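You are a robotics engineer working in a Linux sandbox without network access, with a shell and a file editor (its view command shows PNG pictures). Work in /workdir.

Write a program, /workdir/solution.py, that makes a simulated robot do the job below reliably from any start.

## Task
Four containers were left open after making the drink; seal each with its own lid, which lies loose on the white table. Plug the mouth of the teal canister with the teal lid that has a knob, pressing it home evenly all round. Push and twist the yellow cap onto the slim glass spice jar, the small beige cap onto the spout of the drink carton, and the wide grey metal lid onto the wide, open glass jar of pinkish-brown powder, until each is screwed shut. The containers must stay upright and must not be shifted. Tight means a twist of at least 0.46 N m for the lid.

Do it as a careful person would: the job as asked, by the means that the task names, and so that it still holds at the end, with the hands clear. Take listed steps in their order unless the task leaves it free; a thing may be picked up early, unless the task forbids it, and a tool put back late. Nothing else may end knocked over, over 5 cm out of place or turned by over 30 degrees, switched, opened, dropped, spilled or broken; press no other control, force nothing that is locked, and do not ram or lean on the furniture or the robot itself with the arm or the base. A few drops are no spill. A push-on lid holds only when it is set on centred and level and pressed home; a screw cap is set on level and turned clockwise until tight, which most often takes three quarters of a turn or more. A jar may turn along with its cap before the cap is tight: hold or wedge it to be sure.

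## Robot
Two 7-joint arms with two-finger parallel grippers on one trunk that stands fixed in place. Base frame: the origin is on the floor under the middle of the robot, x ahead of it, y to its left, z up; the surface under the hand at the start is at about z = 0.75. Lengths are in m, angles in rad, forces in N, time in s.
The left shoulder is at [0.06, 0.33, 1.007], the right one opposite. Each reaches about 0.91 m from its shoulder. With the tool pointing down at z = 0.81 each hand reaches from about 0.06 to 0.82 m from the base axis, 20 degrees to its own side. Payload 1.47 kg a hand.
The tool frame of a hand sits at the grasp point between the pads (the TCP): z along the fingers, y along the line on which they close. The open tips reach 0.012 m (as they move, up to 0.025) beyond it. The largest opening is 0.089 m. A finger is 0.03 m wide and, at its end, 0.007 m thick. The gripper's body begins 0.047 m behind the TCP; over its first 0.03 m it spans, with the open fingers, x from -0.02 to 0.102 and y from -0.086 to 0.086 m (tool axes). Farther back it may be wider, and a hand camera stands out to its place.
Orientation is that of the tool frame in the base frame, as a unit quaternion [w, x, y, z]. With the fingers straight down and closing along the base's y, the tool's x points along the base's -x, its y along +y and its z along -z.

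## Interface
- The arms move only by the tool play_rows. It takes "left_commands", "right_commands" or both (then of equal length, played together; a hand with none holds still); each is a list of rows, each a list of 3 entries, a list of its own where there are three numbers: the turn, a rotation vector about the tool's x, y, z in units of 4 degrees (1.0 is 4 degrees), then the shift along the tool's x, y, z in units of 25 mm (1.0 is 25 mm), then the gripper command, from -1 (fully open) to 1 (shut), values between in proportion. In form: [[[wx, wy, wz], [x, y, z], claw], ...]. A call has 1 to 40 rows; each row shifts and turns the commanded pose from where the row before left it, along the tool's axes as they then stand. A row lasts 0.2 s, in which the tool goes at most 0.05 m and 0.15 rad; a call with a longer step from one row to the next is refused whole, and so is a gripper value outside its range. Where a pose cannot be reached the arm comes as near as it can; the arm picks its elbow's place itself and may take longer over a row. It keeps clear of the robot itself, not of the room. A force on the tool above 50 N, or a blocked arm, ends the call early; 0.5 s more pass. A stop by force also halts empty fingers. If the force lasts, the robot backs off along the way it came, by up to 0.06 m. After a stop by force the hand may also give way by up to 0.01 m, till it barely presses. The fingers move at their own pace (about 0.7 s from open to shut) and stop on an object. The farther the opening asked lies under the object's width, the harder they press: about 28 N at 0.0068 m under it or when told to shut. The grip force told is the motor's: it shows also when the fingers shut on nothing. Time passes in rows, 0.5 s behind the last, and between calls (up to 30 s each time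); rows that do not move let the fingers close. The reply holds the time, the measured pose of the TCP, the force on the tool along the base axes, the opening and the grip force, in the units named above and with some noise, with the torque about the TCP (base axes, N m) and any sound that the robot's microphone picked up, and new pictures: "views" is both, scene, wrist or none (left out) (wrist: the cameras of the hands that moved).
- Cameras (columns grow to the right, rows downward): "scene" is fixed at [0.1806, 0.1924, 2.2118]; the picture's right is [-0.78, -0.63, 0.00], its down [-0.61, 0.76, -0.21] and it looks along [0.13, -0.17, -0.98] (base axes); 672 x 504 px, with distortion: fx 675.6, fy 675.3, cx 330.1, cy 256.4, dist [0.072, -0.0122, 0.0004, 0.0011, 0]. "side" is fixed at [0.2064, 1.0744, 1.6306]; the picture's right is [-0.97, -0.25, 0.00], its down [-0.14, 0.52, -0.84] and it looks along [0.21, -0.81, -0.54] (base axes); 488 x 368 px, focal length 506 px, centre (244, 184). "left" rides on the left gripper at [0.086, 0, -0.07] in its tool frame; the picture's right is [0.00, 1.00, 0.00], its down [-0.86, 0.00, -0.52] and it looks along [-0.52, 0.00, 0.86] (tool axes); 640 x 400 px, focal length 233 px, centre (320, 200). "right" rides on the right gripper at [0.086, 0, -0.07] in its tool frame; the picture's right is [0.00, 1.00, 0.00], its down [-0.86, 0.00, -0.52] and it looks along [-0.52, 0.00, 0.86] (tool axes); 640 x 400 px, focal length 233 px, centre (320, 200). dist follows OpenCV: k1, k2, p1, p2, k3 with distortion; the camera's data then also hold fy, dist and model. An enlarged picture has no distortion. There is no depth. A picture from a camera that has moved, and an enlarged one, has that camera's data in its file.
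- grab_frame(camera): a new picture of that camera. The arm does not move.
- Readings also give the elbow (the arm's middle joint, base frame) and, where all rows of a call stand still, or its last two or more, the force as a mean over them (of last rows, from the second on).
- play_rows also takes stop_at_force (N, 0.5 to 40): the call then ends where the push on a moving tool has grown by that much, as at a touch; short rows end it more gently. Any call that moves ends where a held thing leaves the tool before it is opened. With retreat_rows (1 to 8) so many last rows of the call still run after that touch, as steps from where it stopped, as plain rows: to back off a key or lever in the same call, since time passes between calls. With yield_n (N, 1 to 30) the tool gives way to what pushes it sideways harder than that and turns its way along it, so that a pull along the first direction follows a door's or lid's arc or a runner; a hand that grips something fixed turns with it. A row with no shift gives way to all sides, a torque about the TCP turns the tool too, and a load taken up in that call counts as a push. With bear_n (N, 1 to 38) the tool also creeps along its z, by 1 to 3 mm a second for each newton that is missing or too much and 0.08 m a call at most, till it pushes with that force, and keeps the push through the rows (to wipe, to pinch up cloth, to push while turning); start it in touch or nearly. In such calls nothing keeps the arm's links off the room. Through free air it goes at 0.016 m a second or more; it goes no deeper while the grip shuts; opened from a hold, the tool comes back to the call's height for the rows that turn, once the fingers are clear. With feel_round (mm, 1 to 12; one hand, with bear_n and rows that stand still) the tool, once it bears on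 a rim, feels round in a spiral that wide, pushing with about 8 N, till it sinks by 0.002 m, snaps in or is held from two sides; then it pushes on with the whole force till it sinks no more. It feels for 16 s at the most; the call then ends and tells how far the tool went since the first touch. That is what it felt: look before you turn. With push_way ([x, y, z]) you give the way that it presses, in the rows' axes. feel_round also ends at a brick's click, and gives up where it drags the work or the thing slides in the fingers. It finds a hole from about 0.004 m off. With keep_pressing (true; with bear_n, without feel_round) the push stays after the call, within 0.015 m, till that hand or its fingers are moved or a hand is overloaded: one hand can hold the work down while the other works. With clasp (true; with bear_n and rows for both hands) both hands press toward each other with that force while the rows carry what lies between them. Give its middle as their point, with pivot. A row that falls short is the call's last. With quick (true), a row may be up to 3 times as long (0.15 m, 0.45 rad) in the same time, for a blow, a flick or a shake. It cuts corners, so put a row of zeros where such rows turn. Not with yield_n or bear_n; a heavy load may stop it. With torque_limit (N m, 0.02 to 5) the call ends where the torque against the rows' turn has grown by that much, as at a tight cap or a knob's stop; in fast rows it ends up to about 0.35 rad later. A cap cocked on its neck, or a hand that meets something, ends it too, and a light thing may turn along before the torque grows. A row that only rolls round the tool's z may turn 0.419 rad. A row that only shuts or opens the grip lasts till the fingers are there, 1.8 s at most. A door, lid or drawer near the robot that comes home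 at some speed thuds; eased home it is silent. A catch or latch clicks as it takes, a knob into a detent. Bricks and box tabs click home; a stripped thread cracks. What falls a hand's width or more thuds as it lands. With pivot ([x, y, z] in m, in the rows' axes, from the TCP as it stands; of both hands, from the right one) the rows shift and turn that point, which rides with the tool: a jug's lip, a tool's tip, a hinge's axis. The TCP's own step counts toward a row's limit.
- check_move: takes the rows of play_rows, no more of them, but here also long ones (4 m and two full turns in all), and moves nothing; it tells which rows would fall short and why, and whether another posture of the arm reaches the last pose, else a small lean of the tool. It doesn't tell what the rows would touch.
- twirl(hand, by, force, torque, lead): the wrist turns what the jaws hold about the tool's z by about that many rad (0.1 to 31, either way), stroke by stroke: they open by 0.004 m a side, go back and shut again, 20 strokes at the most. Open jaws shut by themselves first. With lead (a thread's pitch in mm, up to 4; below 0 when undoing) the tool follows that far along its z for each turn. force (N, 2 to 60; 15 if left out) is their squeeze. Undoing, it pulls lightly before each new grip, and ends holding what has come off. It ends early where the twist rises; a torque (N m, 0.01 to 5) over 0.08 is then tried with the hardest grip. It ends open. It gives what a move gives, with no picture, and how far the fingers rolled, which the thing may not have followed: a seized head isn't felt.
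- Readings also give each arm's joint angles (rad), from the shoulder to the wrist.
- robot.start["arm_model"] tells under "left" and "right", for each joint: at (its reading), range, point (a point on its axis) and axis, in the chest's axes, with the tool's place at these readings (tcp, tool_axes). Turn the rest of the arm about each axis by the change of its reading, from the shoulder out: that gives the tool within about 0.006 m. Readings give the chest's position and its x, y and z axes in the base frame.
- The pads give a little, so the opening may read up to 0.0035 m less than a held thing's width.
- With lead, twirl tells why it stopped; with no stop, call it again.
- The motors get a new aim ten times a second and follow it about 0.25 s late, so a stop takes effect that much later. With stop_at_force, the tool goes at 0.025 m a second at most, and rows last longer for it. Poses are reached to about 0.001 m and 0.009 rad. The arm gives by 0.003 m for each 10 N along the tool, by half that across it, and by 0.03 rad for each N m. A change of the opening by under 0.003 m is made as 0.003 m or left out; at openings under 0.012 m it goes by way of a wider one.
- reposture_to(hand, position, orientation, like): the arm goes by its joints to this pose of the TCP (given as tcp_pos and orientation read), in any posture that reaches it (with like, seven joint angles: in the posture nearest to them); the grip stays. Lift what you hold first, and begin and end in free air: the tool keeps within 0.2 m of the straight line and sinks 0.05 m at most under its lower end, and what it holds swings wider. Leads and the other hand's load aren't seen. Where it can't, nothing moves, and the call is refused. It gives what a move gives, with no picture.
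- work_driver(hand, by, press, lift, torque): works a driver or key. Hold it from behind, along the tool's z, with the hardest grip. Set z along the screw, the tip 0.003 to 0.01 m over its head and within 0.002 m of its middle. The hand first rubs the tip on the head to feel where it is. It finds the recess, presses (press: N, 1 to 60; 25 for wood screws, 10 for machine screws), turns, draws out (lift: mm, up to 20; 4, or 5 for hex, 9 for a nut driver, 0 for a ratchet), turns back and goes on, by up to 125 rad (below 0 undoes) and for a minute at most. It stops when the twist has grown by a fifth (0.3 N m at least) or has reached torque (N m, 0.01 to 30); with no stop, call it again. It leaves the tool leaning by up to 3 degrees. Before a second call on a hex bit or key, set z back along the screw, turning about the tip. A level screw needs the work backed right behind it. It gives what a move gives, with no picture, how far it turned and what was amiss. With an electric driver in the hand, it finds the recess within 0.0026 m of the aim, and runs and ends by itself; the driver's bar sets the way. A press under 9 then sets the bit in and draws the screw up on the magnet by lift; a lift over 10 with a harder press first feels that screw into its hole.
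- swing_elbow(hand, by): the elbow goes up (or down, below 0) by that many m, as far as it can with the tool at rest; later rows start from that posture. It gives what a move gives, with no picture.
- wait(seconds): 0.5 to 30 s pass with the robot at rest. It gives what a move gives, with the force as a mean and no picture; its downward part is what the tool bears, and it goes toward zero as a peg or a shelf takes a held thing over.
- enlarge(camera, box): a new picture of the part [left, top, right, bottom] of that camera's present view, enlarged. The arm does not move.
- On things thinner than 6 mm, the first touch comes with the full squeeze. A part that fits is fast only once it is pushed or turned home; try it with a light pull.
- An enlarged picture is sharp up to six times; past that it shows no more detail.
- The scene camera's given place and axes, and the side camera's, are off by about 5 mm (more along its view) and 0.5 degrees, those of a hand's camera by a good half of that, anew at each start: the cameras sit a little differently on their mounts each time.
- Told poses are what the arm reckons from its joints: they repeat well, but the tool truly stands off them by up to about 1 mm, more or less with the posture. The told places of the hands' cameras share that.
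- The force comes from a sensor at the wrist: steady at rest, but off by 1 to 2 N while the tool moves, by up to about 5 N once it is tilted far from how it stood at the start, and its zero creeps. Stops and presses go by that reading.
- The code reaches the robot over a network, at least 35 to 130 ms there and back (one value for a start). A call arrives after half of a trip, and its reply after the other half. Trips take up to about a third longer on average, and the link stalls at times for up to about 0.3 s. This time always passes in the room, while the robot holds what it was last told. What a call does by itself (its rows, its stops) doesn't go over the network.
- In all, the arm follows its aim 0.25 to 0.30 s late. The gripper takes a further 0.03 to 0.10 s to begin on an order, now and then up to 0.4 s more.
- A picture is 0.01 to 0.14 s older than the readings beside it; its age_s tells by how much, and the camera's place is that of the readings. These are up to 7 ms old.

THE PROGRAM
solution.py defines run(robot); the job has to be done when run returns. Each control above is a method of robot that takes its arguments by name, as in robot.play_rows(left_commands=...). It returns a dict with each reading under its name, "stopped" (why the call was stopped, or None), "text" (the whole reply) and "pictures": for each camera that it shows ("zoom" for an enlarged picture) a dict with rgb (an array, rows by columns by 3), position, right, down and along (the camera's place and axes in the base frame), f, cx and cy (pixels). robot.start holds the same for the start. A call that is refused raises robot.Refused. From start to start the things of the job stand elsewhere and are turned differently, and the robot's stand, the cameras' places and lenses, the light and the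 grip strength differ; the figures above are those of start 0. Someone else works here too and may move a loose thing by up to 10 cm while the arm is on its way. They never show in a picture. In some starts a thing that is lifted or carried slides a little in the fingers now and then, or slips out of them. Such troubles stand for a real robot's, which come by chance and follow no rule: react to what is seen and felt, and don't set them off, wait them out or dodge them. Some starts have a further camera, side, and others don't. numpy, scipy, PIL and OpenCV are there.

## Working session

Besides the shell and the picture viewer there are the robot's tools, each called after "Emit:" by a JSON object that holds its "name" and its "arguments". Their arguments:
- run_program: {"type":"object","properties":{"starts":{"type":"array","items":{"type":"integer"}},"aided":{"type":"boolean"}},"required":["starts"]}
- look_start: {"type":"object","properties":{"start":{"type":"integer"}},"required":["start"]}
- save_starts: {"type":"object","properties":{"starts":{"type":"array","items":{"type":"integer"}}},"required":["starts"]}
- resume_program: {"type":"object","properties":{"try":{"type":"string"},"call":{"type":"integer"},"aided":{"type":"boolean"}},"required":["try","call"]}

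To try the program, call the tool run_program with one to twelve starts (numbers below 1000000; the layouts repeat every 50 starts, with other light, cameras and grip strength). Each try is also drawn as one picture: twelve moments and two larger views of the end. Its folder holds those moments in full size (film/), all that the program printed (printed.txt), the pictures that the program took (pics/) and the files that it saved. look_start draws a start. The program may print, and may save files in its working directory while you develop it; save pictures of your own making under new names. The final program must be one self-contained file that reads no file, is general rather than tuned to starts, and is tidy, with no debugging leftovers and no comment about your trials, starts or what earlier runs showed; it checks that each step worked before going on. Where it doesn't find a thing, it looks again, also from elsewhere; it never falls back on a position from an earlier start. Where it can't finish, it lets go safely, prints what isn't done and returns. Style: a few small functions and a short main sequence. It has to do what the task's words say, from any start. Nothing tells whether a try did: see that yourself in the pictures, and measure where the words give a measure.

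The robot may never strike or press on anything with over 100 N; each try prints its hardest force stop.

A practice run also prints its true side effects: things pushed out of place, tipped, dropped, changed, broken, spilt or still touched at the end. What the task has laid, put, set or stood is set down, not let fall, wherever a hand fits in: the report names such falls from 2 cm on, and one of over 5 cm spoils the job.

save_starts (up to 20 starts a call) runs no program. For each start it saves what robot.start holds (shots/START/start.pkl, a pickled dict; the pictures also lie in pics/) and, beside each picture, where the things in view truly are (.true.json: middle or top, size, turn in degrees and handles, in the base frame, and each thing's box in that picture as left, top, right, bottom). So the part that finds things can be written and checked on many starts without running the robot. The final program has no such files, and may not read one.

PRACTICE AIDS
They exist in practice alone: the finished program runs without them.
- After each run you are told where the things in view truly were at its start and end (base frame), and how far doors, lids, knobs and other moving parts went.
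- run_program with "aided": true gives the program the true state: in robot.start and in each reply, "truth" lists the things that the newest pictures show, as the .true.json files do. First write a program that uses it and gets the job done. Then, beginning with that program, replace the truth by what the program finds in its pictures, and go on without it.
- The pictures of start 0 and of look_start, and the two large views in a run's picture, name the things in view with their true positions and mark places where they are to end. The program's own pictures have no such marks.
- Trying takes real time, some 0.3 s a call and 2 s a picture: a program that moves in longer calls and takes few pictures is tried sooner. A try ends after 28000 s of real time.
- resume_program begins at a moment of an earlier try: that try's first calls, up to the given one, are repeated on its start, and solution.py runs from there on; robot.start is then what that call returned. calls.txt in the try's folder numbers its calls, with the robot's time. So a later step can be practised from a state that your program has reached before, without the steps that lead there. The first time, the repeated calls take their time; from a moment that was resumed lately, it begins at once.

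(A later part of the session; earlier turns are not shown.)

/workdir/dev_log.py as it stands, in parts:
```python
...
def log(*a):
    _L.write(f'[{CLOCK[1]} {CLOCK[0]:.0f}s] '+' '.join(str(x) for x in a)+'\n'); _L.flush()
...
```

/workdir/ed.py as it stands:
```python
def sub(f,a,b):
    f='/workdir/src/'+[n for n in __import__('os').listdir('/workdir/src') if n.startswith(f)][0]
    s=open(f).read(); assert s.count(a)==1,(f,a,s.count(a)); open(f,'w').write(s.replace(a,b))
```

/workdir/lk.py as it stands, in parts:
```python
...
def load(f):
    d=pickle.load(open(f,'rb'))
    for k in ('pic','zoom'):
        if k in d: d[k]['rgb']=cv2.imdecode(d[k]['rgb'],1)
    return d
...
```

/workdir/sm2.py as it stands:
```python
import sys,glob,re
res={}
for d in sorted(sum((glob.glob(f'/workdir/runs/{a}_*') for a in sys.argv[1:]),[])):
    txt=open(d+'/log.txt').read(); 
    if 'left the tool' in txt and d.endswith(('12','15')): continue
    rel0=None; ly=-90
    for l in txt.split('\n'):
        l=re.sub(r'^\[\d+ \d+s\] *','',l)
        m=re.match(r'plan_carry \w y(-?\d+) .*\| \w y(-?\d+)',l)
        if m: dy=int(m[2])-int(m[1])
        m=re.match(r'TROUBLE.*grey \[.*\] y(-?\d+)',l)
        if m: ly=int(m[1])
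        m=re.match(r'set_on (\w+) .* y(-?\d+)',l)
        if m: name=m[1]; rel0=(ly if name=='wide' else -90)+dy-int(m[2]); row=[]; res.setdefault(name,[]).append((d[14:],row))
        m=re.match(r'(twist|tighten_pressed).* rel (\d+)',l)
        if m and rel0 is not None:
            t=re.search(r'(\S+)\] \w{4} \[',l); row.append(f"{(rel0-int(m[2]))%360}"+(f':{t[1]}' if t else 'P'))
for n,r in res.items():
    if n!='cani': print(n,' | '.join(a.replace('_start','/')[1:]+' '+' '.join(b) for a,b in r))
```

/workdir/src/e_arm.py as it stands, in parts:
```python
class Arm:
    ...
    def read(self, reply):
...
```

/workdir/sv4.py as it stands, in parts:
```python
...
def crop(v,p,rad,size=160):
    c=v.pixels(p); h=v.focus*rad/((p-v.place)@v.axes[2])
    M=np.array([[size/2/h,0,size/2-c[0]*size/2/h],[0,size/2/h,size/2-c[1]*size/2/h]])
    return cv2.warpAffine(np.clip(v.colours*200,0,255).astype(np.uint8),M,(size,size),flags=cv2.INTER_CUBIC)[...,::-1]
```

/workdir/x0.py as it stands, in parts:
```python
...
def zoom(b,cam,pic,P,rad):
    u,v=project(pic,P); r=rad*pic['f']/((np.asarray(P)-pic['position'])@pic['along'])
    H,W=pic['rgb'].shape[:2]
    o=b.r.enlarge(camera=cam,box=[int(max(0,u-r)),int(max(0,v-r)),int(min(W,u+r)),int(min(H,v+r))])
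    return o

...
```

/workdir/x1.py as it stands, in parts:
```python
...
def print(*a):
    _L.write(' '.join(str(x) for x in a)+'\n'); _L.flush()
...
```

```bash
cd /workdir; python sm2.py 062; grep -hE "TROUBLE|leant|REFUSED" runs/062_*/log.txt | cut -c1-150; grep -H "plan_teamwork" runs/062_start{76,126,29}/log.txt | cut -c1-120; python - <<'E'
import re
for s in (76,126):
    print([float(x) for x in re.findall(r'press (-?[\d.]+) zero',open(f'/workdir/runs/062_start{s}/log.txt').read())])
E
```

```text
spic 62/110 230:-0.01 257:0.58 | 62/120 242:0.04 260:0.64 | 62/126 243:0.01 251P | 62/29 243:0.04 256:0.55 | 62/4 245:0.06 257:0.55 | 62/57 243:0.03 261:0.7 | 62/63 244:0.02 257:0.58 | 62/69 233:0.02 254:0.55 | 62/76 242:0.02 250P | 62/82 243:0.05 257:0.55
cart 62/110 251:0.1 270:0.51 | 62/120 254:0.19 270:0.62 | 62/126 254:0.14 271:0.71 | 62/29 254:0.22 267:0.65 | 62/4 250:0.11 270:0.55 | 62/57 253:0.09 270:0.53 | 62/63 252:0.04 271:0.68 | 62/69 243:0.06 265:0.51 | 62/76 254:0.2 269:0.52 | 62/82 257:0.25 270:0.68
wide 62/110 241:0.09 258P | 62/120 246:0.13 257P | 62/126 229:0.05 257P | 62/29 243:0.13 256P | 62/4 243:0.05 255P | 62/57 245:0.12 257P | 62/63 247:0.15 257P | 62/69 246:0.15 259P | 62/76 246:0.17 257P | 62/82 243:0.04 258P
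[273 463s] TROUBLE yellow cap False the yellow cap is on, but did not prove to be tight
[274 467s] TROUBLE yellow cap False the yellow cap is on, but did not prove to be tight
runs/062_start76/log.txt:[127 192s] plan_teamwork None
runs/062_start76/log.txt:[359 582s] plan_teamwork r y180 l0.9 s0.0 -0.1 | l y300 l1.1 s0.2 0.7
runs/062_start126/log.txt:[124 186s] plan_teamwork None
runs/062_start126/log.txt:[351 567s] plan_teamwork r y2 l0.7 s0.0 -0.3 | l y230 l1.1 s0.2 0.7
runs/062_start29/log.txt:[147 263s] plan_teamwork l y-80 l0.95 s0.0 -0.0 | r y70 l1.4 s0.2 -0.3
runs/062_start29/log.txt:[257 437s] plan_teamwork r y38 l0.9 s0.0 -0.0 | l y75 l0 s0.6 1.2
[0.01, 0.2, 0.06, 0.19, 0.25, 0.07, 0.28, 0.19, 0.08, 0.21, 0.06, 0.18, 0.2, -9.0, 0.34, 0.5, 0.43]
[0.02, 0.07, 0.15, 0.06, 0.07, 0.04, 0.16, 0.12, 0.07, 0.18, 0.09, 0.2, 0.16, 0.2, 0.51, 0.31]
```

```bash
cd /workdir; cat > build_final.sh <<'E'
cd /workdir; python - <<'P'
import glob,re,ast
s='\n\n\n'.join(open(f).read().strip('\n') for f in sorted(glob.glob('src/[a-h]*.py')))+'\n'
open('solution.py','w').write(s); t=ast.parse(s)
names=[n.name for n in ast.walk(t) if isinstance(n,(ast.FunctionDef,ast.ClassDef))]+[x.id for n in t.body if isinstance(n,ast.Assign) for g in n.targets for x in ast.walk(g) if isinstance(x,ast.Name)]+[a.asname or a.name for n in t.body if isinstance(n,(ast.Import,ast.ImportFrom)) for a in n.names]
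print('unused',[n for n in names if len(re.findall(r'\b'+n+r'\b',s))<2], 'lines',s.count('\n'),'widest',max(map(len,s.split('\n'))))
for f in ast.walk(t):
    if isinstance(f,ast.FunctionDef):
        st={x.id for x in ast.walk(f) if isinstance(x,ast.Name) and isinstance(x.ctx,ast.Store)}|{a.arg for a in f.args.args}
        u=st-{x.id for x in ast.walk(f) if isinstance(x,ast.Name) and isinstance(x.ctx,ast.Load)}-{'_','self'}
        if u: print(f.name,u)
print(re.findall(r'open\(|pickle|truth|start\d|log\(.[a-zA-Z]',s))
P
E
sh build_final.sh; grep -n "#" solution.py | cut -c1-170 | sed -n 1,60p
```

```text
unused ['run', 'least_squares'] lines 1124 widest 130
tighten_pressed {'eyes'}
['log(se']
12:POLE = np.array([-0.07, 0.0])       # the upright between the arms
13:OPEN = 0.089        # widest opening of the jaws
14:TRAVEL = 1.11       # height of the TCP on the way between places
15:TIGHT = 0.46        # twist that a screwed lid needs, N m
16:RUN_DOWN = 4.5      # turn that takes a screwed lid freely down to its seat
72:    # Balls that fill the hand (x, y, z, radius in tool axes) and how far each moves out with the opening.
144:    grip: float             # width between the pads when it is held
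145:    grip_height: float      # height over its foot of the finger tips (lids) or the TCP (containers)
146:    length: float = 0       # of a box, half its long side; radius is then half its short one
147:    frail: bool = False     # it bears only a light grip
151:    seen: bool = False      # the last survey found it
152:    missed: list = field(default_factory=list)      # places where a close look did not
171:    seat: float             # height of the lid's foot over the table when it is home
173:    origin: np.ndarray = None       # where the container stood before it was touched
174:    placed: bool = False    # the lid is on its container
175:    turned: float = 0       # how far it has been turned there, rad
203:    stroke: float = 0       # how far the hand can turn about the work
204:    trunk: object = None    # the route that this one branches from
212:    inward = (arm.model.shoulder - look[0] + .2 * pose[1][:, 2]) * LEVEL       # from the wrist
371:        berth = .015 * (forearm[:, None] | forearm)     # the robot keeps farther from its forearms
390:        self.barred = []        # poses that it turned out not to reach
539:# Parts of a circle, in degrees from the side that faces the camera.
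541:# Edges that a thing shows: radius, height over its foot, and part.
552:# Arcs of known hue (log red / green, log blue / green): first a thing's own colour, then what lies round it.
564:# Inner edges of a lid that lies upside down, and how clearly they must show in all.
570:# Edges of a finger in tool axes, with y from its pad.
655:        self.offsets = {arm: (np.zeros(3), 0) for arm in arms}      # where each camera really sits, and how surely
719:        if job.origin is not None:      # the lid has been brought there, and may have stayed
753:        if slope < .1:      # rims that are seen edge on tell nothing
829:        if job.screwed:     # off centre it is sure to rest on the rim, which tells how high it sits in the fingers
870:    back = shifted(grip_pose(route, lid), tool(route.yaw, 0)[:, 0] * max(0, .0185 - lid.radius))    # a small cap must jut out
888:    if lid.place[2] == TABLE:       # else it lies on the mouth
890:        if put.lean > .3:       # from close by a leaning camera errs on the mouth as it will on the lid
951:        if force and np.linalg.norm(job.crept()) > .002:        # a container that is not held must not wander off
1047:        steer = rot(UP * -.8) @ -job.crept()        # a jar that spins on the table goes to the left of where it is steered
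1050:        if torque is None:      # the arm pushes harder than reckoned
1052:        elif tight:     # that was one more twist to make sure
1055:            tight = torque > .75 * TIGHT        # the jar creeps round a little before the twist is read
1084:    if (job.container.radius > .035) != (job.tries > 4):    # the table's friction holds a wide jar, or is the last resort
1109:            if arm.holds(job.lid) and not job.placed:       # it is set down before the fingers open
```

```bash
cd /workdir; python - <<'E'
from ed import sub
sub('a',"from scipy.optimize import least_squares\n","")
E
sh build_final.sh; cp -r src old/src7; cp solution.py old/final1.py
```

```text
unused ['run'] lines 1123 widest 130
tighten_pressed {'eyes'}
['log(se']
```

Emit:
{"name": "run_program", "arguments": {"starts": [35,36,37,38,39,40,41,42,43,44]}}

```text
start 35: the program ran to its end; ended at 649 s after 395 calls; force stops 0; side effects: none; picture: runs/063_start35/film.png
truly, at the start (base frame, m): canister middle [0.409, 0.157, 0.817], turned 5.0 degrees; spice jar middle [0.613, -0.105, 0.8], turned 64.0 degrees; almond drink carton middle [0.65, -0.223, 0.851], turned -45.0 degrees; carob jar middle [0.878, 0.191, 0.801], turned 117.0 degrees; lid middle [0.539, 0.22, 0.759], turned -90.0 degrees; lid middle [0.469, -0.28, 0.755], turned -90.0 degrees; lid middle [0.619, 0.31, 0.757], turned -90.0 degrees; lid middle [0.689, 0.04, 0.772], turned -90.0 degrees
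truly, at the end (base frame, m): canister middle [0.409, 0.157, 0.817], turned 5.0 degrees; spice jar middle [0.615, -0.106, 0.8], turned 48.0 degrees; almond drink carton middle [0.648, -0.223, 0.851], turned -49.0 degrees; carob jar middle [0.879, 0.192, 0.801], turned 68.0 degrees; lid middle [0.409, 0.157, 0.893], turned -93.0 degrees
truly, parts that move: kitchen scale tare button slides from 0 (shut) to 2 (open) mm: -0 at the start, -0 to -0 on the way, -0 at the end; syrup bottle flip lid turns from 0 (shut) to 150 (open) degrees: -0 at the start, -0 to -0 on the way, -0 at the end
canister: sealed
spice jar: sealed
carton: sealed
wide jar: sealed

start 36: the program ran to its end; ended at 677 s after 438 calls; force stops 1, the hardest at 50 N; side effects: none; picture: runs/063_start36/film.png
truly, at the start (base frame, m): canister middle [0.567, -0.147, 0.817], turned -180.0 degrees; spice jar middle [0.297, 0.223, 0.8], turned 30.0 degrees; almond drink carton middle [0.386, -0.045, 0.851], turned 93.0 degrees; carob jar middle [0.685, 0.265, 0.801], turned 113.0 degrees; lid middle [0.553, 0.04, 0.772], turned -90.0 degrees; lid middle [0.333, -0.28, 0.755], turned -90.0 degrees; lid middle [0.403, 0.22, 0.759], turned -90.0 degrees; lid middle [0.483, 0.31, 0.757], turned -90.0 degrees
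truly, at the end (base frame, m): canister middle [0.566, -0.148, 0.817], turned 180.0 degrees; spice jar middle [0.296, 0.224, 0.8], turned 16.0 degrees; almond drink carton middle [0.386, -0.043, 0.851], turned 89.0 degrees; carob jar middle [0.682, 0.269, 0.801], turned 74.0 degrees; lid middle [0.296, 0.224, 0.845], turned -34.0 degrees
truly, parts that move: syrup bottle flip lid turns from 0 (shut) to 150 (open) degrees: -0 at the start, -0 to -0 on the way, -0 at the end; kitchen scale tare button slides from 0 (shut) to 2 (open) mm: -0 at the start, -0 to -0 on the way, -0 at the end
canister: sealed
spice jar: sealed
carton: sealed
wide jar: sealed

start 37: the program ran to its end; ended at 646 s after 436 calls; force stops 1, the hardest at 50 N; side effects: none; picture: runs/063_start37/film.png
truly, at the start (base frame, m): canister middle [0.353, -0.107, 0.817], turned -2.0 degrees; spice jar middle [0.722, -0.079, 0.8], turned -134.0 degrees; almond drink carton middle [0.419, -0.261, 0.851], turned 85.0 degrees; carob jar middle [0.505, 0.094, 0.801], turned 14.0 degrees; lid middle [0.48, -0.29, 0.755], turned -90.0 degrees
truly, at the end (base frame, m): canister middle [0.353, -0.107, 0.817], turned -2.0 degrees; spice jar middle [0.724, -0.08, 0.8], turned -149.0 degrees; almond drink carton middle [0.416, -0.264, 0.851], turned 73.0 degrees; carob jar middle [0.502, 0.095, 0.801], turned -25.0 degrees; lid middle [0.416, -0.264, 0.951], turned 21.0 degrees
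truly, parts that move: kitchen scale tare button slides from 0 (shut) to 2 (open) mm: -0 at the start, -0 to -0 on the way, -0 at the end; syrup bottle flip lid turns from 0 (shut) to 150 (open) degrees: -0 at the start, -0 to -0 on the way, -0 at the end
canister: sealed
spice jar: sealed
carton: sealed
wide jar: sealed

start 38: the program ran to its end; ended at 635 s after 407 calls; force stops 1, the hardest at 50 N; side effects: none; picture: runs/063_start38/film.png
truly, at the start (base frame, m): canister middle [0.409, -0.167, 0.817], turned 2.0 degrees; spice jar middle [0.524, 0.313, 0.8], turned 65.0 degrees; almond drink carton middle [0.496, -0.395, 0.851], turned 153.0 degrees; carob jar middle [0.756, 0.296, 0.801], turned -163.0 degrees; lid middle [0.452, -0.28, 0.755], turned -90.0 degrees
truly, at the end (base frame, m): canister middle [0.409, -0.167, 0.817], turned 2.0 degrees; spice jar middle [0.526, 0.313, 0.8], turned 50.0 degrees; almond drink carton middle [0.494, -0.395, 0.851], turned 149.0 degrees; carob jar middle [0.754, 0.293, 0.801], turned 142.0 degrees; lid middle [0.494, -0.395, 0.951], turned -91.0 degrees; lid middle [0.526, 0.313, 0.845], turned 111.0 degrees; lid middle [0.409, -0.167, 0.893], turned -119.0 degrees
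truly, parts that move: kitchen scale tare button slides from 0 (shut) to 2 (open) mm: -0 at the start, -0 to -0 on the way, -0 at the end; syrup bottle flip lid turns from 0 (shut) to 150 (open) degrees: -0 at the start, -0 to -0 on the way, -0 at the end
canister: sealed
spice jar: sealed
carton: sealed
wide jar: sealed

start 39: the program ran to its end; ended at 843 s after 560 calls; force stops 3, the hardest at 51 N; side effects: none; picture: runs/063_start39/film.png
truly, at the start (base frame, m): canister middle [0.559, -0.067, 0.817], turned -168.0 degrees; spice jar middle [0.805, 0.257, 0.8], turned -116.0 degrees; almond drink carton middle [0.693, -0.212, 0.851], turned -53.0 degrees; carob jar middle [0.584, 0.304, 0.801], turned -180.0 degrees; lid middle [0.53, -0.279, 0.755], turned -90.0 degrees; lid middle [0.6, 0.221, 0.759], turned -90.0 degrees
truly, at the end (base frame, m): canister middle [0.559, -0.067, 0.817], turned -168.0 degrees; spice jar middle [0.805, 0.259, 0.8], turned 159.0 degrees; almond drink carton middle [0.691, -0.212, 0.851], turned -54.0 degrees; carob jar middle [0.583, 0.305, 0.801], turned 130.0 degrees
truly, parts that move: kitchen scale tare button slides from 0 (shut) to 2 (open) mm: -0 at the start, -0 to -0 on the way, -0 at the end; syrup bottle flip lid turns from 0 (shut) to 150 (open) degrees: -0 at the start, -0 to -0 on the way, -0 at the end
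canister: sealed
spice jar: not done: the yellow cap is on, but did not prove to be tight
carton: sealed
wide jar: sealed

start 40: the program ran to its end; ended at 837 s after 588 calls; force stops 2, the hardest at 52 N; side effects: none; picture: runs/063_start40/film.png
truly, at the start (base frame, m): canister middle [0.485, 0.117, 0.817], turned 74.0 degrees; spice jar middle [0.639, -0.039, 0.8], turned -93.0 degrees; almond drink carton middle [0.539, -0.123, 0.851], turned 11.0 degrees; carob jar middle [0.911, 0.146, 0.801], turned -13.0 degrees; lid middle [0.516, -0.33, 0.755], turned -90.0 degrees
truly, at the end (base frame, m): canister middle [0.485, 0.117, 0.817], turned 74.0 degrees; spice jar middle [0.639, -0.039, 0.8], turned -117.0 degrees; almond drink carton middle [0.538, -0.124, 0.851], turned 10.0 degrees; carob jar middle [0.911, 0.145, 0.801], turned -49.0 degrees
truly, parts that move: kitchen scale tare button slides from 0 (shut) to 2 (open) mm: -0 at the start, -0 to -0 on the way, -0 at the end; syrup bottle flip lid turns from 0 (shut) to 150 (open) degrees: -0 at the start, -0 to -0 on the way, -0 at the end
canister: sealed
spice jar: sealed
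carton: sealed
wide jar: sealed

start 41: the program ran to its end; ended at 706 s after 427 calls; force stops 0; side effects: none; picture: runs/063_start41/film.png
truly, at the start (base frame, m): canister middle [0.633, -0.099, 0.817], turned 94.0 degrees; spice jar middle [0.328, 0.022, 0.8], turned 63.0 degrees; almond drink carton middle [0.517, -0.26, 0.851], turned -51.0 degrees; carob jar middle [0.883, 0.264, 0.801], turned 29.0 degrees; lid middle [0.508, 0.22, 0.759], turned -90.0 degrees; lid middle [0.588, 0.31, 0.757], turned -90.0 degrees
truly, at the end (base frame, m): canister middle [0.633, -0.099, 0.817], turned 94.0 degrees; spice jar middle [0.323, 0.022, 0.8], turned 49.0 degrees; almond drink carton middle [0.514, -0.263, 0.851], turned -49.0 degrees; carob jar middle [0.881, 0.265, 0.801], turned 5.0 degrees; lid middle [0.514, -0.263, 0.951], turned 25.0 degrees
truly, parts that move: syrup bottle flip lid turns from 0 (shut) to 150 (open) degrees: -0 at the start, -0 to -0 on the way, -0 at the end; kitchen scale tare button slides from 0 (shut) to 2 (open) mm: -0 at the start, -0 to -0 on the way, -0 at the end
canister: sealed
spice jar: sealed
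carton: sealed
wide jar: sealed

start 42: the program ran to its end; ended at 597 s after 395 calls; force stops 0; side effects: none; picture: runs/063_start42/film.png
truly, at the start (base frame, m): canister middle [0.444, -0.025, 0.817], turned 155.0 degrees; spice jar middle [0.611, 0.153, 0.8], turned 12.0 degrees; almond drink carton middle [0.69, -0.101, 0.851], turned 73.0 degrees; carob jar middle [0.866, 0.28, 0.801], turned -60.0 degrees; lid middle [0.571, 0.22, 0.759], turned -90.0 degrees
truly, at the end (base frame, m): canister middle [0.444, -0.025, 0.817], turned 155.0 degrees; spice jar middle [0.612, 0.152, 0.8], turned -4.0 degrees; almond drink carton middle [0.691, -0.103, 0.851], turned 68.0 degrees; carob jar middle [0.865, 0.283, 0.801], turned -84.0 degrees
truly, parts that move: kitchen scale tare button slides from 0 (shut) to 2 (open) mm: -0 at the start, -0 to -0 on the way, -0 at the end
canister: sealed
spice jar: sealed
carton: sealed
wide jar: sealed

start 43: the program ran to its end; ended at 658 s after 413 calls; force stops 1, the hardest at 50 N; side effects: none; picture: runs/063_start43/film.png
truly, at the start (base frame, m): canister middle [0.351, 0.028, 0.817], turned 43.0 degrees; spice jar middle [0.361, 0.171, 0.8], turned 123.0 degrees; almond drink carton middle [0.588, -0.192, 0.851], turned -151.0 degrees; carob jar middle [0.898, 0.372, 0.801], turned 105.0 degrees; lid middle [0.459, -0.23, 0.755], turned -90.0 degrees; lid middle [0.529, 0.27, 0.759], turned -90.0 degrees
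truly, at the end (base frame, m): canister middle [0.35, 0.029, 0.817], turned 43.0 degrees; spice jar middle [0.36, 0.172, 0.8], turned 98.0 degrees; almond drink carton middle [0.588, -0.194, 0.851], turned -153.0 degrees; carob jar middle [0.896, 0.373, 0.801], turned 81.0 degrees; lid middle [0.36, 0.172, 0.845], turned -39.0 degrees
truly, parts that move: syrup bottle flip lid turns from 0 (shut) to 150 (open) degrees: -0 at the start, -0 to -0 on the way, -0 at the end; kitchen scale tare button slides from 0 (shut) to 2 (open) mm: -0 at the start, -0 to -0 on the way, -0 at the end
canister: sealed
spice jar: sealed
carton: sealed
wide jar: sealed

start 44: the program ran to its end; ended at 666 s after 419 calls; force stops 0; side effects: none; picture: runs/063_start44/film.png
truly, at the start (base frame, m): canister middle [0.369, 0.07, 0.817], turned -69.0 degrees; spice jar middle [0.633, 0.149, 0.8], turned 36.0 degrees; almond drink carton middle [0.417, -0.175, 0.851], turned -41.0 degrees; carob jar middle [0.866, 0.234, 0.801], turned 62.0 degrees; lid middle [0.512, -0.28, 0.755], turned -90.0 degrees; lid middle [0.582, 0.22, 0.759], turned -90.0 degrees
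truly, at the end (base frame, m): canister middle [0.369, 0.071, 0.817], turned -69.0 degrees; spice jar middle [0.632, 0.147, 0.8], turned 23.0 degrees; almond drink carton middle [0.417, -0.177, 0.851], turned -44.0 degrees; carob jar middle [0.867, 0.237, 0.801], turned 30.0 degrees; lid middle [0.417, -0.177, 0.951], turned 83.0 degrees
truly, parts that move: syrup bottle flip lid turns from 0 (shut) to 150 (open) degrees: -0 at the start, -0 to -0 on the way, -0 at the end; kitchen scale tare button slides from 0 (shut) to 2 (open) mm: -0 at the start, -0 to -0 on the way, -0 at the end
canister: sealed
spice jar: sealed
carton: sealed
wide jar: sealed
```

```bash
cd /workdir; cmp solution.py old/final1.py && echo same
python - <<'E'
import glob
from PIL import Image
W=Image.new('RGB',(400*4,300*3))
for i,s in enumerate(range(35,45)):
    f=sorted(glob.glob(f'runs/063_start{s}/film/*.png'))[-1]
    W.paste(Image.open(f).convert('RGB').crop((54,0,586,400)).resize((400,300)),(400*(i%4),300*(i//4)))
    print(s,open(f'runs/063_start{s}/calls.txt').read().strip().split('\n')[-1],end=' | ')
W.save('v/ends.png')
E
```

```text
same
35 395 648.6 s reposture_to | 36 438 677.1 s reposture_to | 37 436 646.3 s reposture_to | 38 407 635.2 s reposture_to | 39 560 843.1 s reposture_to | 40 588 837.3 s reposture_to | 41 427 705.6 s reposture_to | 42 395 596.9 s reposture_to | 43 413 658.4 s reposture_to | 44 419 666.3 s reposture_to | 
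```

View /workdir/v/ends.png

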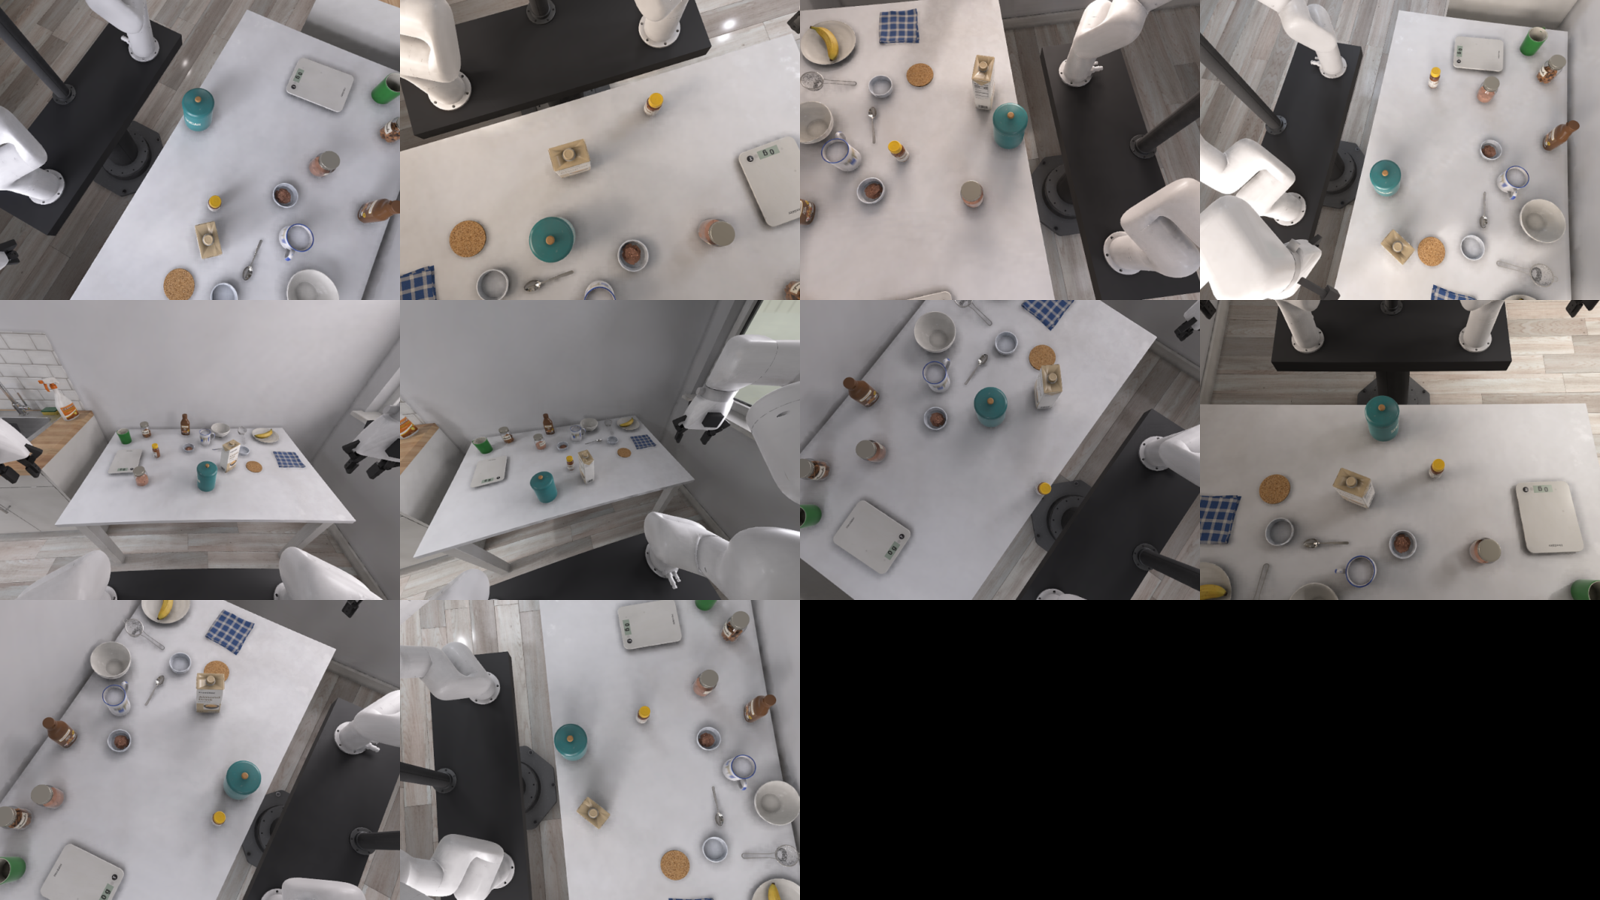

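```bash
cd /workdir; cat > chk.py <<'E'
import json, numpy as np
from scipy.spatial.transform import Rotation as R
def run(robot):
    seen={}
    def note(o):
        for t in o.get('truth',[]) or []:
            if 'size' not in t: continue
            n=t['name']
            if n=='lid':
                n={27:'beige',39:'yellow',61:'grey',112:'teal'}.get(int(round(t['size'][0]*1000)),'?')
                if n=='grey' and t['centre'][2]>.857: continue
            seen[n]=t
    def look(hand,p,lean):
        m=R.from_rotvec([0,-lean,0]).as_matrix()@np.diag([1.,-1,-1]); x,y,z,w=R.from_matrix(m).as_quat()
        try: robot.reposture_to(hand=hand,position=list(map(float,p)),orientation=[w,x,y,z])
        except robot.Refused: return
        note(robot.grab_frame(camera=hand))
    look('left',[.62,.22,1.15],.6); look('left',[.36,.22,1.15],.3)
    for lid,c in (('grey','carob jar'),('yellow','spice jar'),('teal','canister')):
        if lid not in seen and c in seen: look('left',[min(seen[c]['centre'][0]-.05,.72),max(seen[c]['centre'][1],-.05),1.11],.5)
    look('left',[.3,.47,1.17],0); look('right',[.5,-.22,1.15],.5)
    json.dump(seen,open('end.json','w'))
E
cp chk.py solution.py
```

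```text
(no output)
```

Emit:
{"name": "resume_program", "arguments": {"try": "063_start39", "call": 560, "aided": true}}

```text
start 39: the program ran to its end; ended at 853 s after 8 calls; force stops 3, the hardest at 51 N; side effects: none; picture: runs/064_start39/film.png
truly, at the start (base frame, m): canister middle [0.559, -0.067, 0.817], turned -168.0 degrees; spice jar middle [0.805, 0.257, 0.8], turned -116.0 degrees; almond drink carton middle [0.693, -0.212, 0.851], turned -53.0 degrees; carob jar middle [0.584, 0.304, 0.801], turned -180.0 degrees; lid middle [0.53, -0.279, 0.755], turned -90.0 degrees; lid middle [0.6, 0.221, 0.759], turned -90.0 degrees
truly, at the end (base frame, m): canister middle [0.559, -0.067, 0.817], turned -168.0 degrees; spice jar middle [0.805, 0.259, 0.8], turned 159.0 degrees; almond drink carton middle [0.691, -0.212, 0.851], turned -54.0 degrees; carob jar middle [0.583, 0.305, 0.801], turned 130.0 degrees; lid middle [0.691, -0.212, 0.951], turned -1.0 degrees; lid middle [0.559, -0.067, 0.893], turned -89.0 degrees
truly, parts that move: kitchen scale tare button slides from 0 (shut) to 2 (open) mm: -0 at the start, -0 to -0 on the way, -0 at the end; syrup bottle flip lid turns from 0 (shut) to 150 (open) degrees: -0 at the start, -0 to -0 on the way, -0 at the end
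```

```bash
cd /workdir; cat > ta.py <<'E'
import json,glob,sys,numpy as np
from PIL import Image
LID={'yellow':('spice jar',.0195,.009),'beige':('almond drink carton',.0135,.0055),'grey':('carob jar',.0305,.0075)}
def heading(j):   # the camera's right is the tool's y
    return np.degrees(np.arctan2(j['right'][1],j['right'][0]))
for s in map(int,sys.argv[2:]):
    E=json.load(open(sorted(glob.glob(f'runs/*_start{s}/end.json'))[-1])); d=f'runs/{sys.argv[1]}_start{s}'
    S={}
    for f in glob.glob(d+'/pics/000_*.true.json'): pass
    Z=[json.load(open(f)) for f in sorted(glob.glob(d+'/pics/*zoom.json'),key=lambda f:int(f.split('/')[-1].split('_')[0]))]
    print(s,{k:(t['centre'][2],t['tilt'],t['yaw']) for k,t in E.items() if k in('teal','yellow','beige','grey')})
    if len(sys.argv)==3: print([(i,round(heading(j)),*np.round(j['position'],2).tolist()) for i,j in enumerate(Z)])
E
python ta.py 063 39; ls runs/063_start39/pics | head -12 | tr '\n' ' '
```

```text
39 {'grey': (0.849, 0, -66.0), 'yellow': (0.845, 0, -152.0), 'teal': (0.893, 0, -89.0), 'beige': (0.951, 0, -1.0)}
[(0, -90, 0.65, 0.2, 1.26), (1, -90, 0.65, -0.2, 1.26), (2, -120, 0.54, -0.05, 1.15), (3, -120, 0.61, -0.09, 1.06), (4, -120, 0.79, 0.01, 1.06), (5, -120, 0.8, 0.02, 0.94), (6, -120, 0.6, -0.09, 1.06), (7, -120, 0.6, -0.09, 1.08), (8, -60, 0.7, 0.2, 1.05), (9, -60, 0.81, 0.26, 1.01), (10, 26, 0.59, 0.23, 1.02), (11, 26, 0.6, 0.23, 0.93), (12, -60, 0.81, 0.26, 1.02), (13, -60, 0.81, 0.26, 1.02), (14, -60, 0.81, 0.26, 0.98), (15, -59, 0.81, 0.26, 0.98), (16, -60, 0.81, 0.26, 0.98), (17, -78, 0.81, 0.26, 1.03), (18, -80, 0.67, -0.21, 1.19), (19, -80, 0.75, -0.2, 1.1), (20, -80, 0.58, -0.27, 1.1), (21, -80, 0.58, -0.27, 0.91), (22, -80, 0.75, -0.2, 1.1), (23, -80, 0.74, -0.2, 1.07), (24, -79, 0.75, -0.2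, 1.07), (25, -80, 0.74, -0.2, 1.07), (26, -97, 0.74, -0.22, 1.12), (27, -97, 0.74, -0.22, 1.12), (28, -144, 0.62, -0.12, 1.15), (29, -5, 0.67, -0.39, 1.13), (30, -5, 0.68, -0.25, 1.12), (31, -5, 0.69, -0.25, 1.08), (32, -115, 0.63, 0.28, 1.08), (33, -86, 0.76, 0.31, 0.97), (34, -86, 0.76, 0.32, 0.88), (35, -115, 0.66, 0.27, 0.98), (36, -115, 0.66, 0.27, 0.95), (37, -116, 0.66, 0.27, 0.94), (38, -115, 0.66, 0.27, 0.94), (39, -132, 0.65, 0.25, 0.98)]
000_left.json 000_left.png 000_right.json 000_right.png 000_scene.json 000_scene.png 000_side.json 000_side.png 003_zoom.json 003_zoom.png 004_left.json 004_left.png 
```

```bash
cd /workdir; cmp chk.py solution.py && echo ready
```

```text
ready
```

Emit:
{"name": "resume_program", "arguments": {"try": "063_start35", "call": 395, "aided": true}}

```text
start 35: the program ran to its end; ended at 656 s after 8 calls; force stops 0; side effects: none; picture: runs/065_start35/film.png
truly, at the start (base frame, m): canister middle [0.409, 0.157, 0.817], turned 5.0 degrees; spice jar middle [0.613, -0.105, 0.8], turned 64.0 degrees; almond drink carton middle [0.65, -0.223, 0.851], turned -45.0 degrees; carob jar middle [0.878, 0.191, 0.801], turned 117.0 degrees; lid middle [0.539, 0.22, 0.759], turned -90.0 degrees; lid middle [0.469, -0.28, 0.755], turned -90.0 degrees; lid middle [0.619, 0.31, 0.757], turned -90.0 degrees; lid middle [0.689, 0.04, 0.772], turned -90.0 degrees
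truly, at the end (base frame, m): canister middle [0.409, 0.157, 0.817], turned 5.0 degrees; spice jar middle [0.615, -0.106, 0.8], turned 48.0 degrees; almond drink carton middle [0.648, -0.223, 0.851], turned -49.0 degrees; carob jar middle [0.879, 0.192, 0.801], turned 68.0 degrees; lid middle [0.648, -0.223, 0.951], turned -32.0 degrees; lid middle [0.615, -0.106, 0.845], turned 84.0 degrees; lid middle [0.409, 0.157, 0.893], turned -93.0 degrees
truly, parts that move: kitchen scale tare button slides from 0 (shut) to 2 (open) mm: -0 at the start, -0 to -0 on the way, -0 at the end; syrup bottle flip lid turns from 0 (shut) to 150 (open) degrees: -0 at the start, -0 to -0 on the way, -0 at the end
```

Emit:
{"name": "resume_program", "arguments": {"try": "063_start36", "call": 438, "aided": true}}

```text
start 36: the program ran to its end; ended at 686 s after 10 calls; force stops 1, the hardest at 50 N; side effects: none; picture: runs/066_start36/film.png
truly, at the start (base frame, m): canister middle [0.567, -0.147, 0.817], turned -180.0 degrees; spice jar middle [0.297, 0.223, 0.8], turned 30.0 degrees; almond drink carton middle [0.386, -0.045, 0.851], turned 93.0 degrees; carob jar middle [0.685, 0.265, 0.801], turned 113.0 degrees; lid middle [0.553, 0.04, 0.772], turned -90.0 degrees; lid middle [0.333, -0.28, 0.755], turned -90.0 degrees; lid middle [0.403, 0.22, 0.759], turned -90.0 degrees; lid middle [0.483, 0.31, 0.757], turned -90.0 degrees
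truly, at the end (base frame, m): canister middle [0.566, -0.148, 0.817], turned 180.0 degrees; spice jar middle [0.296, 0.224, 0.8], turned 16.0 degrees; almond drink carton middle [0.386, -0.043, 0.851], turned 89.0 degrees; carob jar middle [0.682, 0.269, 0.801], turned 74.0 degrees; lid middle [0.566, -0.148, 0.893], turned -33.0 degrees; lid middle [0.386, -0.043, 0.951], turned 113.0 degrees; lid middle [0.296, 0.224, 0.845], turned -34.0 degrees; coaster middle [0.498, -0.385, 0.753], turned -78.0 degrees; teaspoon middle [0.673, -0.2, 0.757], turned -90.0 degrees; small dish middle [0.638, -0.345, 0.763], turned -90.0 degrees
truly, parts that move: syrup bottle flip lid turns from 0 (shut) to 150 (open) degrees: -0 at the start, -0 to -0 on the way, -0 at the end; kitchen scale tare button slides from 0 (shut) to 2 (open) mm: -0 at the start, -0 to -0 on the way, -0 at the end
```

Emit:
{"name": "resume_program", "arguments": {"try": "063_start37", "call": 436, "aided": true}}

```text
start 37: the program ran to its end; ended at 655 s after 8 calls; force stops 1, the hardest at 50 N; side effects: none; picture: runs/067_start37/film.png
truly, at the start (base frame, m): canister middle [0.353, -0.107, 0.817], turned -2.0 degrees; spice jar middle [0.722, -0.079, 0.8], turned -134.0 degrees; almond drink carton middle [0.419, -0.261, 0.851], turned 85.0 degrees; carob jar middle [0.505, 0.094, 0.801], turned 14.0 degrees; lid middle [0.48, -0.29, 0.755], turned -90.0 degrees
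truly, at the end (base frame, m): canister middle [0.353, -0.107, 0.817], turned -2.0 degrees; spice jar middle [0.724, -0.08, 0.8], turned -149.0 degrees; almond drink carton middle [0.416, -0.264, 0.851], turned 73.0 degrees; carob jar middle [0.502, 0.095, 0.801], turned -25.0 degrees; lid middle [0.416, -0.264, 0.951], turned 21.0 degrees; lid middle [0.353, -0.107, 0.893], turned -118.0 degrees; lid middle [0.724, -0.08, 0.845], turned 85.0 degrees; lid middle [0.502, 0.095, 0.849], turned 61.0 degrees
truly, parts that move: kitchen scale tare button slides from 0 (shut) to 2 (open) mm: -0 at the start, -0 to -0 on the way, -0 at the end; syrup bottle flip lid turns from 0 (shut) to 150 (open) degrees: -0 at the start, -0 to -0 on the way, -0 at the end
```

Emit:
{"name": "resume_program", "arguments": {"try": "063_start38", "call": 407, "aided": true}}

```text
start 38: the program ran to its end; ended at 644 s after 8 calls; force stops 1, the hardest at 50 N; side effects: none; picture: runs/068_start38/film.png
truly, at the start (base frame, m): canister middle [0.409, -0.167, 0.817], turned 2.0 degrees; spice jar middle [0.524, 0.313, 0.8], turned 65.0 degrees; almond drink carton middle [0.496, -0.395, 0.851], turned 153.0 degrees; carob jar middle [0.756, 0.296, 0.801], turned -163.0 degrees; lid middle [0.452, -0.28, 0.755], turned -90.0 degrees
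truly, at the end (base frame, m): canister middle [0.409, -0.167, 0.817], turned 2.0 degrees; spice jar middle [0.526, 0.313, 0.8], turned 50.0 degrees; almond drink carton middle [0.494, -0.395, 0.851], turned 149.0 degrees; carob jar middle [0.754, 0.293, 0.801], turned 142.0 degrees; lid middle [0.494, -0.395, 0.951], turned -91.0 degrees; lid middle [0.409, -0.167, 0.893], turned -119.0 degrees; lid middle [0.526, 0.313, 0.845], turned 111.0 degrees; coaster middle [0.617, -0.385, 0.753], turned -78.0 degrees
truly, parts that move: kitchen scale tare button slides from 0 (shut) to 2 (open) mm: -0 at the start, -0 to -0 on the way, -0 at the end; syrup bottle flip lid turns from 0 (shut) to 150 (open) degrees: -0 at the start, -0 to -0 on the way, -0 at the end
```

Emit:
{"name": "resume_program", "arguments": {"try": "063_start40", "call": 588, "aided": true}}

```text
start 40: the program ran to its end; ended at 846 s after 8 calls; force stops 2, the hardest at 52 N; side effects: none; picture: runs/069_start40/film.png
truly, at the start (base frame, m): canister middle [0.485, 0.117, 0.817], turned 74.0 degrees; spice jar middle [0.639, -0.039, 0.8], turned -93.0 degrees; almond drink carton middle [0.539, -0.123, 0.851], turned 11.0 degrees; carob jar middle [0.911, 0.146, 0.801], turned -13.0 degrees; lid middle [0.516, -0.33, 0.755], turned -90.0 degrees
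truly, at the end (base frame, m): canister middle [0.485, 0.117, 0.817], turned 74.0 degrees; spice jar middle [0.639, -0.039, 0.8], turned -117.0 degrees; almond drink carton middle [0.538, -0.124, 0.851], turned 10.0 degrees; carob jar middle [0.911, 0.145, 0.801], turned -49.0 degrees; lid middle [0.538, -0.124, 0.951], turned -59.0 degrees; lid middle [0.639, -0.039, 0.845], turned 44.0 degrees; lid middle [0.486, 0.118, 0.894], turned -119.0 degrees
truly, parts that move: kitchen scale tare button slides from 0 (shut) to 2 (open) mm: -0 at the start, -0 to -0 on the way, -0 at the end; syrup bottle flip lid turns from 0 (shut) to 150 (open) degrees: -0 at the start, -0 to -0 on the way, -0 at the end
```

Emit:
{"name": "resume_program", "arguments": {"try": "063_start41", "call": 427, "aided": true}}

```text
start 41: the program ran to its end; ended at 714 s after 8 calls; force stops 0; side effects: none; picture: runs/070_start41/film.png
truly, at the start (base frame, m): canister middle [0.633, -0.099, 0.817], turned 94.0 degrees; spice jar middle [0.328, 0.022, 0.8], turned 63.0 degrees; almond drink carton middle [0.517, -0.26, 0.851], turned -51.0 degrees; carob jar middle [0.883, 0.264, 0.801], turned 29.0 degrees; lid middle [0.508, 0.22, 0.759], turned -90.0 degrees; lid middle [0.588, 0.31, 0.757], turned -90.0 degrees
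truly, at the end (base frame, m): canister middle [0.633, -0.099, 0.817], turned 94.0 degrees; spice jar middle [0.323, 0.022, 0.8], turned 49.0 degrees; almond drink carton middle [0.514, -0.263, 0.851], turned -49.0 degrees; carob jar middle [0.881, 0.265, 0.801], turned 5.0 degrees; lid middle [0.514, -0.263, 0.951], turned 25.0 degrees; lid middle [0.633, -0.099, 0.893], turned -90.0 degrees; lid middle [0.323, 0.022, 0.845], turned -143.0 degrees; coaster middle [0.603, -0.385, 0.753], turned -78.0 degrees
truly, parts that move: syrup bottle flip lid turns from 0 (shut) to 150 (open) degrees: -0 at the start, -0 to -0 on the way, -0 at the end; kitchen scale tare button slides from 0 (shut) to 2 (open) mm: -0 at the start, -0 to -0 on the way, -0 at the end
```

Emit:
{"name": "resume_program", "arguments": {"try": "063_start42", "call": 395, "aided": true}}

```text
start 42: the program ran to its end; ended at 604 s after 8 calls; force stops 0; side effects: none; picture: runs/071_start42/film.png
truly, at the start (base frame, m): canister middle [0.444, -0.025, 0.817], turned 155.0 degrees; spice jar middle [0.611, 0.153, 0.8], turned 12.0 degrees; almond drink carton middle [0.69, -0.101, 0.851], turned 73.0 degrees; carob jar middle [0.866, 0.28, 0.801], turned -60.0 degrees; lid middle [0.571, 0.22, 0.759], turned -90.0 degrees
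truly, at the end (base frame, m): canister middle [0.444, -0.025, 0.817], turned 155.0 degrees; spice jar middle [0.612, 0.152, 0.8], turned -4.0 degrees; almond drink carton middle [0.691, -0.103, 0.851], turned 68.0 degrees; carob jar middle [0.865, 0.283, 0.801], turned -84.0 degrees; lid middle [0.691, -0.103, 0.951], turned -120.0 degrees; lid middle [0.444, -0.025, 0.894], turned -90.0 degrees
truly, parts that move: syrup bottle flip lid turns from 0 (shut) to 150 (open) degrees: -0 at the start, -0 to -0 on the way, -0 at the end; kitchen scale tare button slides from 0 (shut) to 2 (open) mm: -0 at the start, -0 to -0 on the way, -0 at the end
```

Emit:
{"name": "resume_program", "arguments": {"try": "063_start43", "call": 413, "aided": true}}

```text
start 43: the program ran to its end; ended at 666 s after 8 calls; force stops 1, the hardest at 50 N; side effects: none; picture: runs/072_start43/film.png
truly, at the start (base frame, m): canister middle [0.351, 0.028, 0.817], turned 43.0 degrees; spice jar middle [0.361, 0.171, 0.8], turned 123.0 degrees; almond drink carton middle [0.588, -0.192, 0.851], turned -151.0 degrees; carob jar middle [0.898, 0.372, 0.801], turned 105.0 degrees; lid middle [0.459, -0.23, 0.755], turned -90.0 degrees; lid middle [0.529, 0.27, 0.759], turned -90.0 degrees
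truly, at the end (base frame, m): canister middle [0.35, 0.029, 0.817], turned 43.0 degrees; spice jar middle [0.36, 0.172, 0.8], turned 98.0 degrees; almond drink carton middle [0.588, -0.194, 0.851], turned -153.0 degrees; carob jar middle [0.896, 0.373, 0.801], turned 81.0 degrees; lid middle [0.588, -0.194, 0.951], turned -59.0 degrees; lid middle [0.35, 0.029, 0.894], turned 56.0 degrees; coaster middle [0.624, -0.335, 0.753], turned -78.0 degrees; lid middle [0.36, 0.172, 0.845], turned -39.0 degrees
truly, parts that move: syrup bottle flip lid turns from 0 (shut) to 150 (open) degrees: -0 at the start, -0 to -0 on the way, -0 at the end; kitchen scale tare button slides from 0 (shut) to 2 (open) mm: -0 at the start, -0 to -0 on the way, -0 at the end
```

Emit:
{"name": "resume_program", "arguments": {"try": "063_start44", "call": 419, "aided": true}}

```text
start 44: the program ran to its end; ended at 674 s after 8 calls; force stops 0; side effects: none; picture: runs/073_start44/film.png
truly, at the start (base frame, m): canister middle [0.369, 0.07, 0.817], turned -69.0 degrees; spice jar middle [0.633, 0.149, 0.8], turned 36.0 degrees; almond drink carton middle [0.417, -0.175, 0.851], turned -41.0 degrees; carob jar middle [0.866, 0.234, 0.801], turned 62.0 degrees; lid middle [0.512, -0.28, 0.755], turned -90.0 degrees; lid middle [0.582, 0.22, 0.759], turned -90.0 degrees
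truly, at the end (base frame, m): canister middle [0.369, 0.071, 0.817], turned -69.0 degrees; spice jar middle [0.632, 0.147, 0.8], turned 23.0 degrees; almond drink carton middle [0.417, -0.177, 0.851], turned -44.0 degrees; carob jar middle [0.867, 0.237, 0.801], turned 30.0 degrees; lid middle [0.417, -0.177, 0.951], turned 83.0 degrees; lid middle [0.369, 0.071, 0.893], turned -118.0 degrees
truly, parts that move: syrup bottle flip lid turns from 0 (shut) to 150 (open) degrees: -0 at the start, -0 to -0 on the way, -0 at the end; kitchen scale tare button slides from 0 (shut) to 2 (open) mm: -0 at the start, -0 to -0 on the way, -0 at the end
```

```bash
cd /workdir; cp old/final1.py solution.py; cat > ta.py <<'E'
import json,glob,numpy as np
T={35:((.539,.22),64,-45,117),36:((.403,.22),30,93,113),37:((.55,.21),-134,85,14),38:((.522,.22),65,153,-163),39:((.6,.221),-116,-53,-180),
40:((.586,.17),-93,11,-13),41:((.508,.22),63,-51,29),42:((.571,.22),12,73,-60),43:((.529,.27),123,-151,105),44:((.582,.22),36,-41,62)}
LID=[('yellow','spice jar',(0,0)),('beige','almond drink carton',(-.07,-.5)),('grey','carob jar',(.08,.09))]
hd=lambda j:np.degrees(np.arctan2(j['right'][1],j['right'][0]))
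for s,(home,*yaws) in T.items():
    E=json.load(open(sorted(glob.glob(f'runs/*_start{s}/end.json'))[-1]))
    Z=[json.load(open(f)) for f in sorted(glob.glob(f'runs/063_start{s}/pics/*zoom.json'),key=lambda f:int(f.split('/')[-1].split('_')[0]))]
    row=[]
    for (lid,c,off),y0 in zip(LID,yaws):
        hits=[]
        for i,j in enumerate(Z):
            p,r,d,a=(np.array(j[k]) for k in('position','right','down','along')); ray=a+r*(320-j['cx'])/j['f']+d*(200-j['cy'])/j['f']
            x=p+ray*(.765-p[2])/ray[2]
            if p[2]<.95 and np.linalg.norm(x[:2]-np.add(home,off))<.02: hits.append(i)
        if not hits or lid not in E: row.append(f'{lid} ? {hits} {lid in E}'); continue
        i=hits[-1]; rel0=-90+hd(Z[i+1])-hd(Z[i])-y0
        row.append(f"{lid} {(rel0-E[lid]['yaw']+E[c]['yaw'])%360:.0f} z{E[lid]['centre'][2]} t{E[lid]['tilt']} {hits}")
    print(s,len(Z),f"teal z{E['teal']['centre'][2]} t{E['teal']['tilt']} |",' | '.join(row))
E
python ta.py
```

```text
35 44 teal z0.893 t0 | yellow 255 z0.845 t0 [11] | beige 269 z0.951 t0 [24] | grey 262 z0.849 t0 [37]
36 40 teal z0.893 t0 | yellow 261 z0.845 t0 [9] | beige 268 z0.951 t0 [21] | grey 257 z0.849 t0 [33]
37 42 teal z0.893 t0 | yellow 256 z0.845 t0 [11] | beige 265 z0.951 t0 [23] | grey 255 z0.849 t0 [36]
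38 42 teal z0.893 t0 | yellow 258 z0.845 t0 [10] | beige 271 z0.951 t0 [22] | grey 257 z0.849 t0 [36]
39 40 teal z0.893 t0 | yellow 252 z0.845 t0 [11] | beige 270 z0.951 t0 [21] | grey 258 z0.849 t0 [34]
40 58 teal z0.894 t0 | yellow 259 z0.845 t0 [11] | beige 271 z0.951 t0 [31] | grey 253 z0.849 t0 [44]
41 42 teal z0.893 t0 | yellow 256 z0.845 t0 [10] | beige 276 z0.951 t0 [22] | grey 256 z0.849 t0 [36]
42 44 teal z0.894 t0 | yellow 256 z0.845 t0 [11] | beige 270 z0.951 t0 [23] | grey 257 z0.849 t0 [37]
43 41 teal z0.894 t0 | yellow 255 z0.845 t0 [9] | beige 270 z0.951 t0 [20] | grey 254 z0.849 t0 [33]
44 43 teal z0.893 t0 | yellow 262 z0.845 t0 [10] | beige 270 z0.951 t0 [22] | grey 256 z0.849 t0 [36]
```

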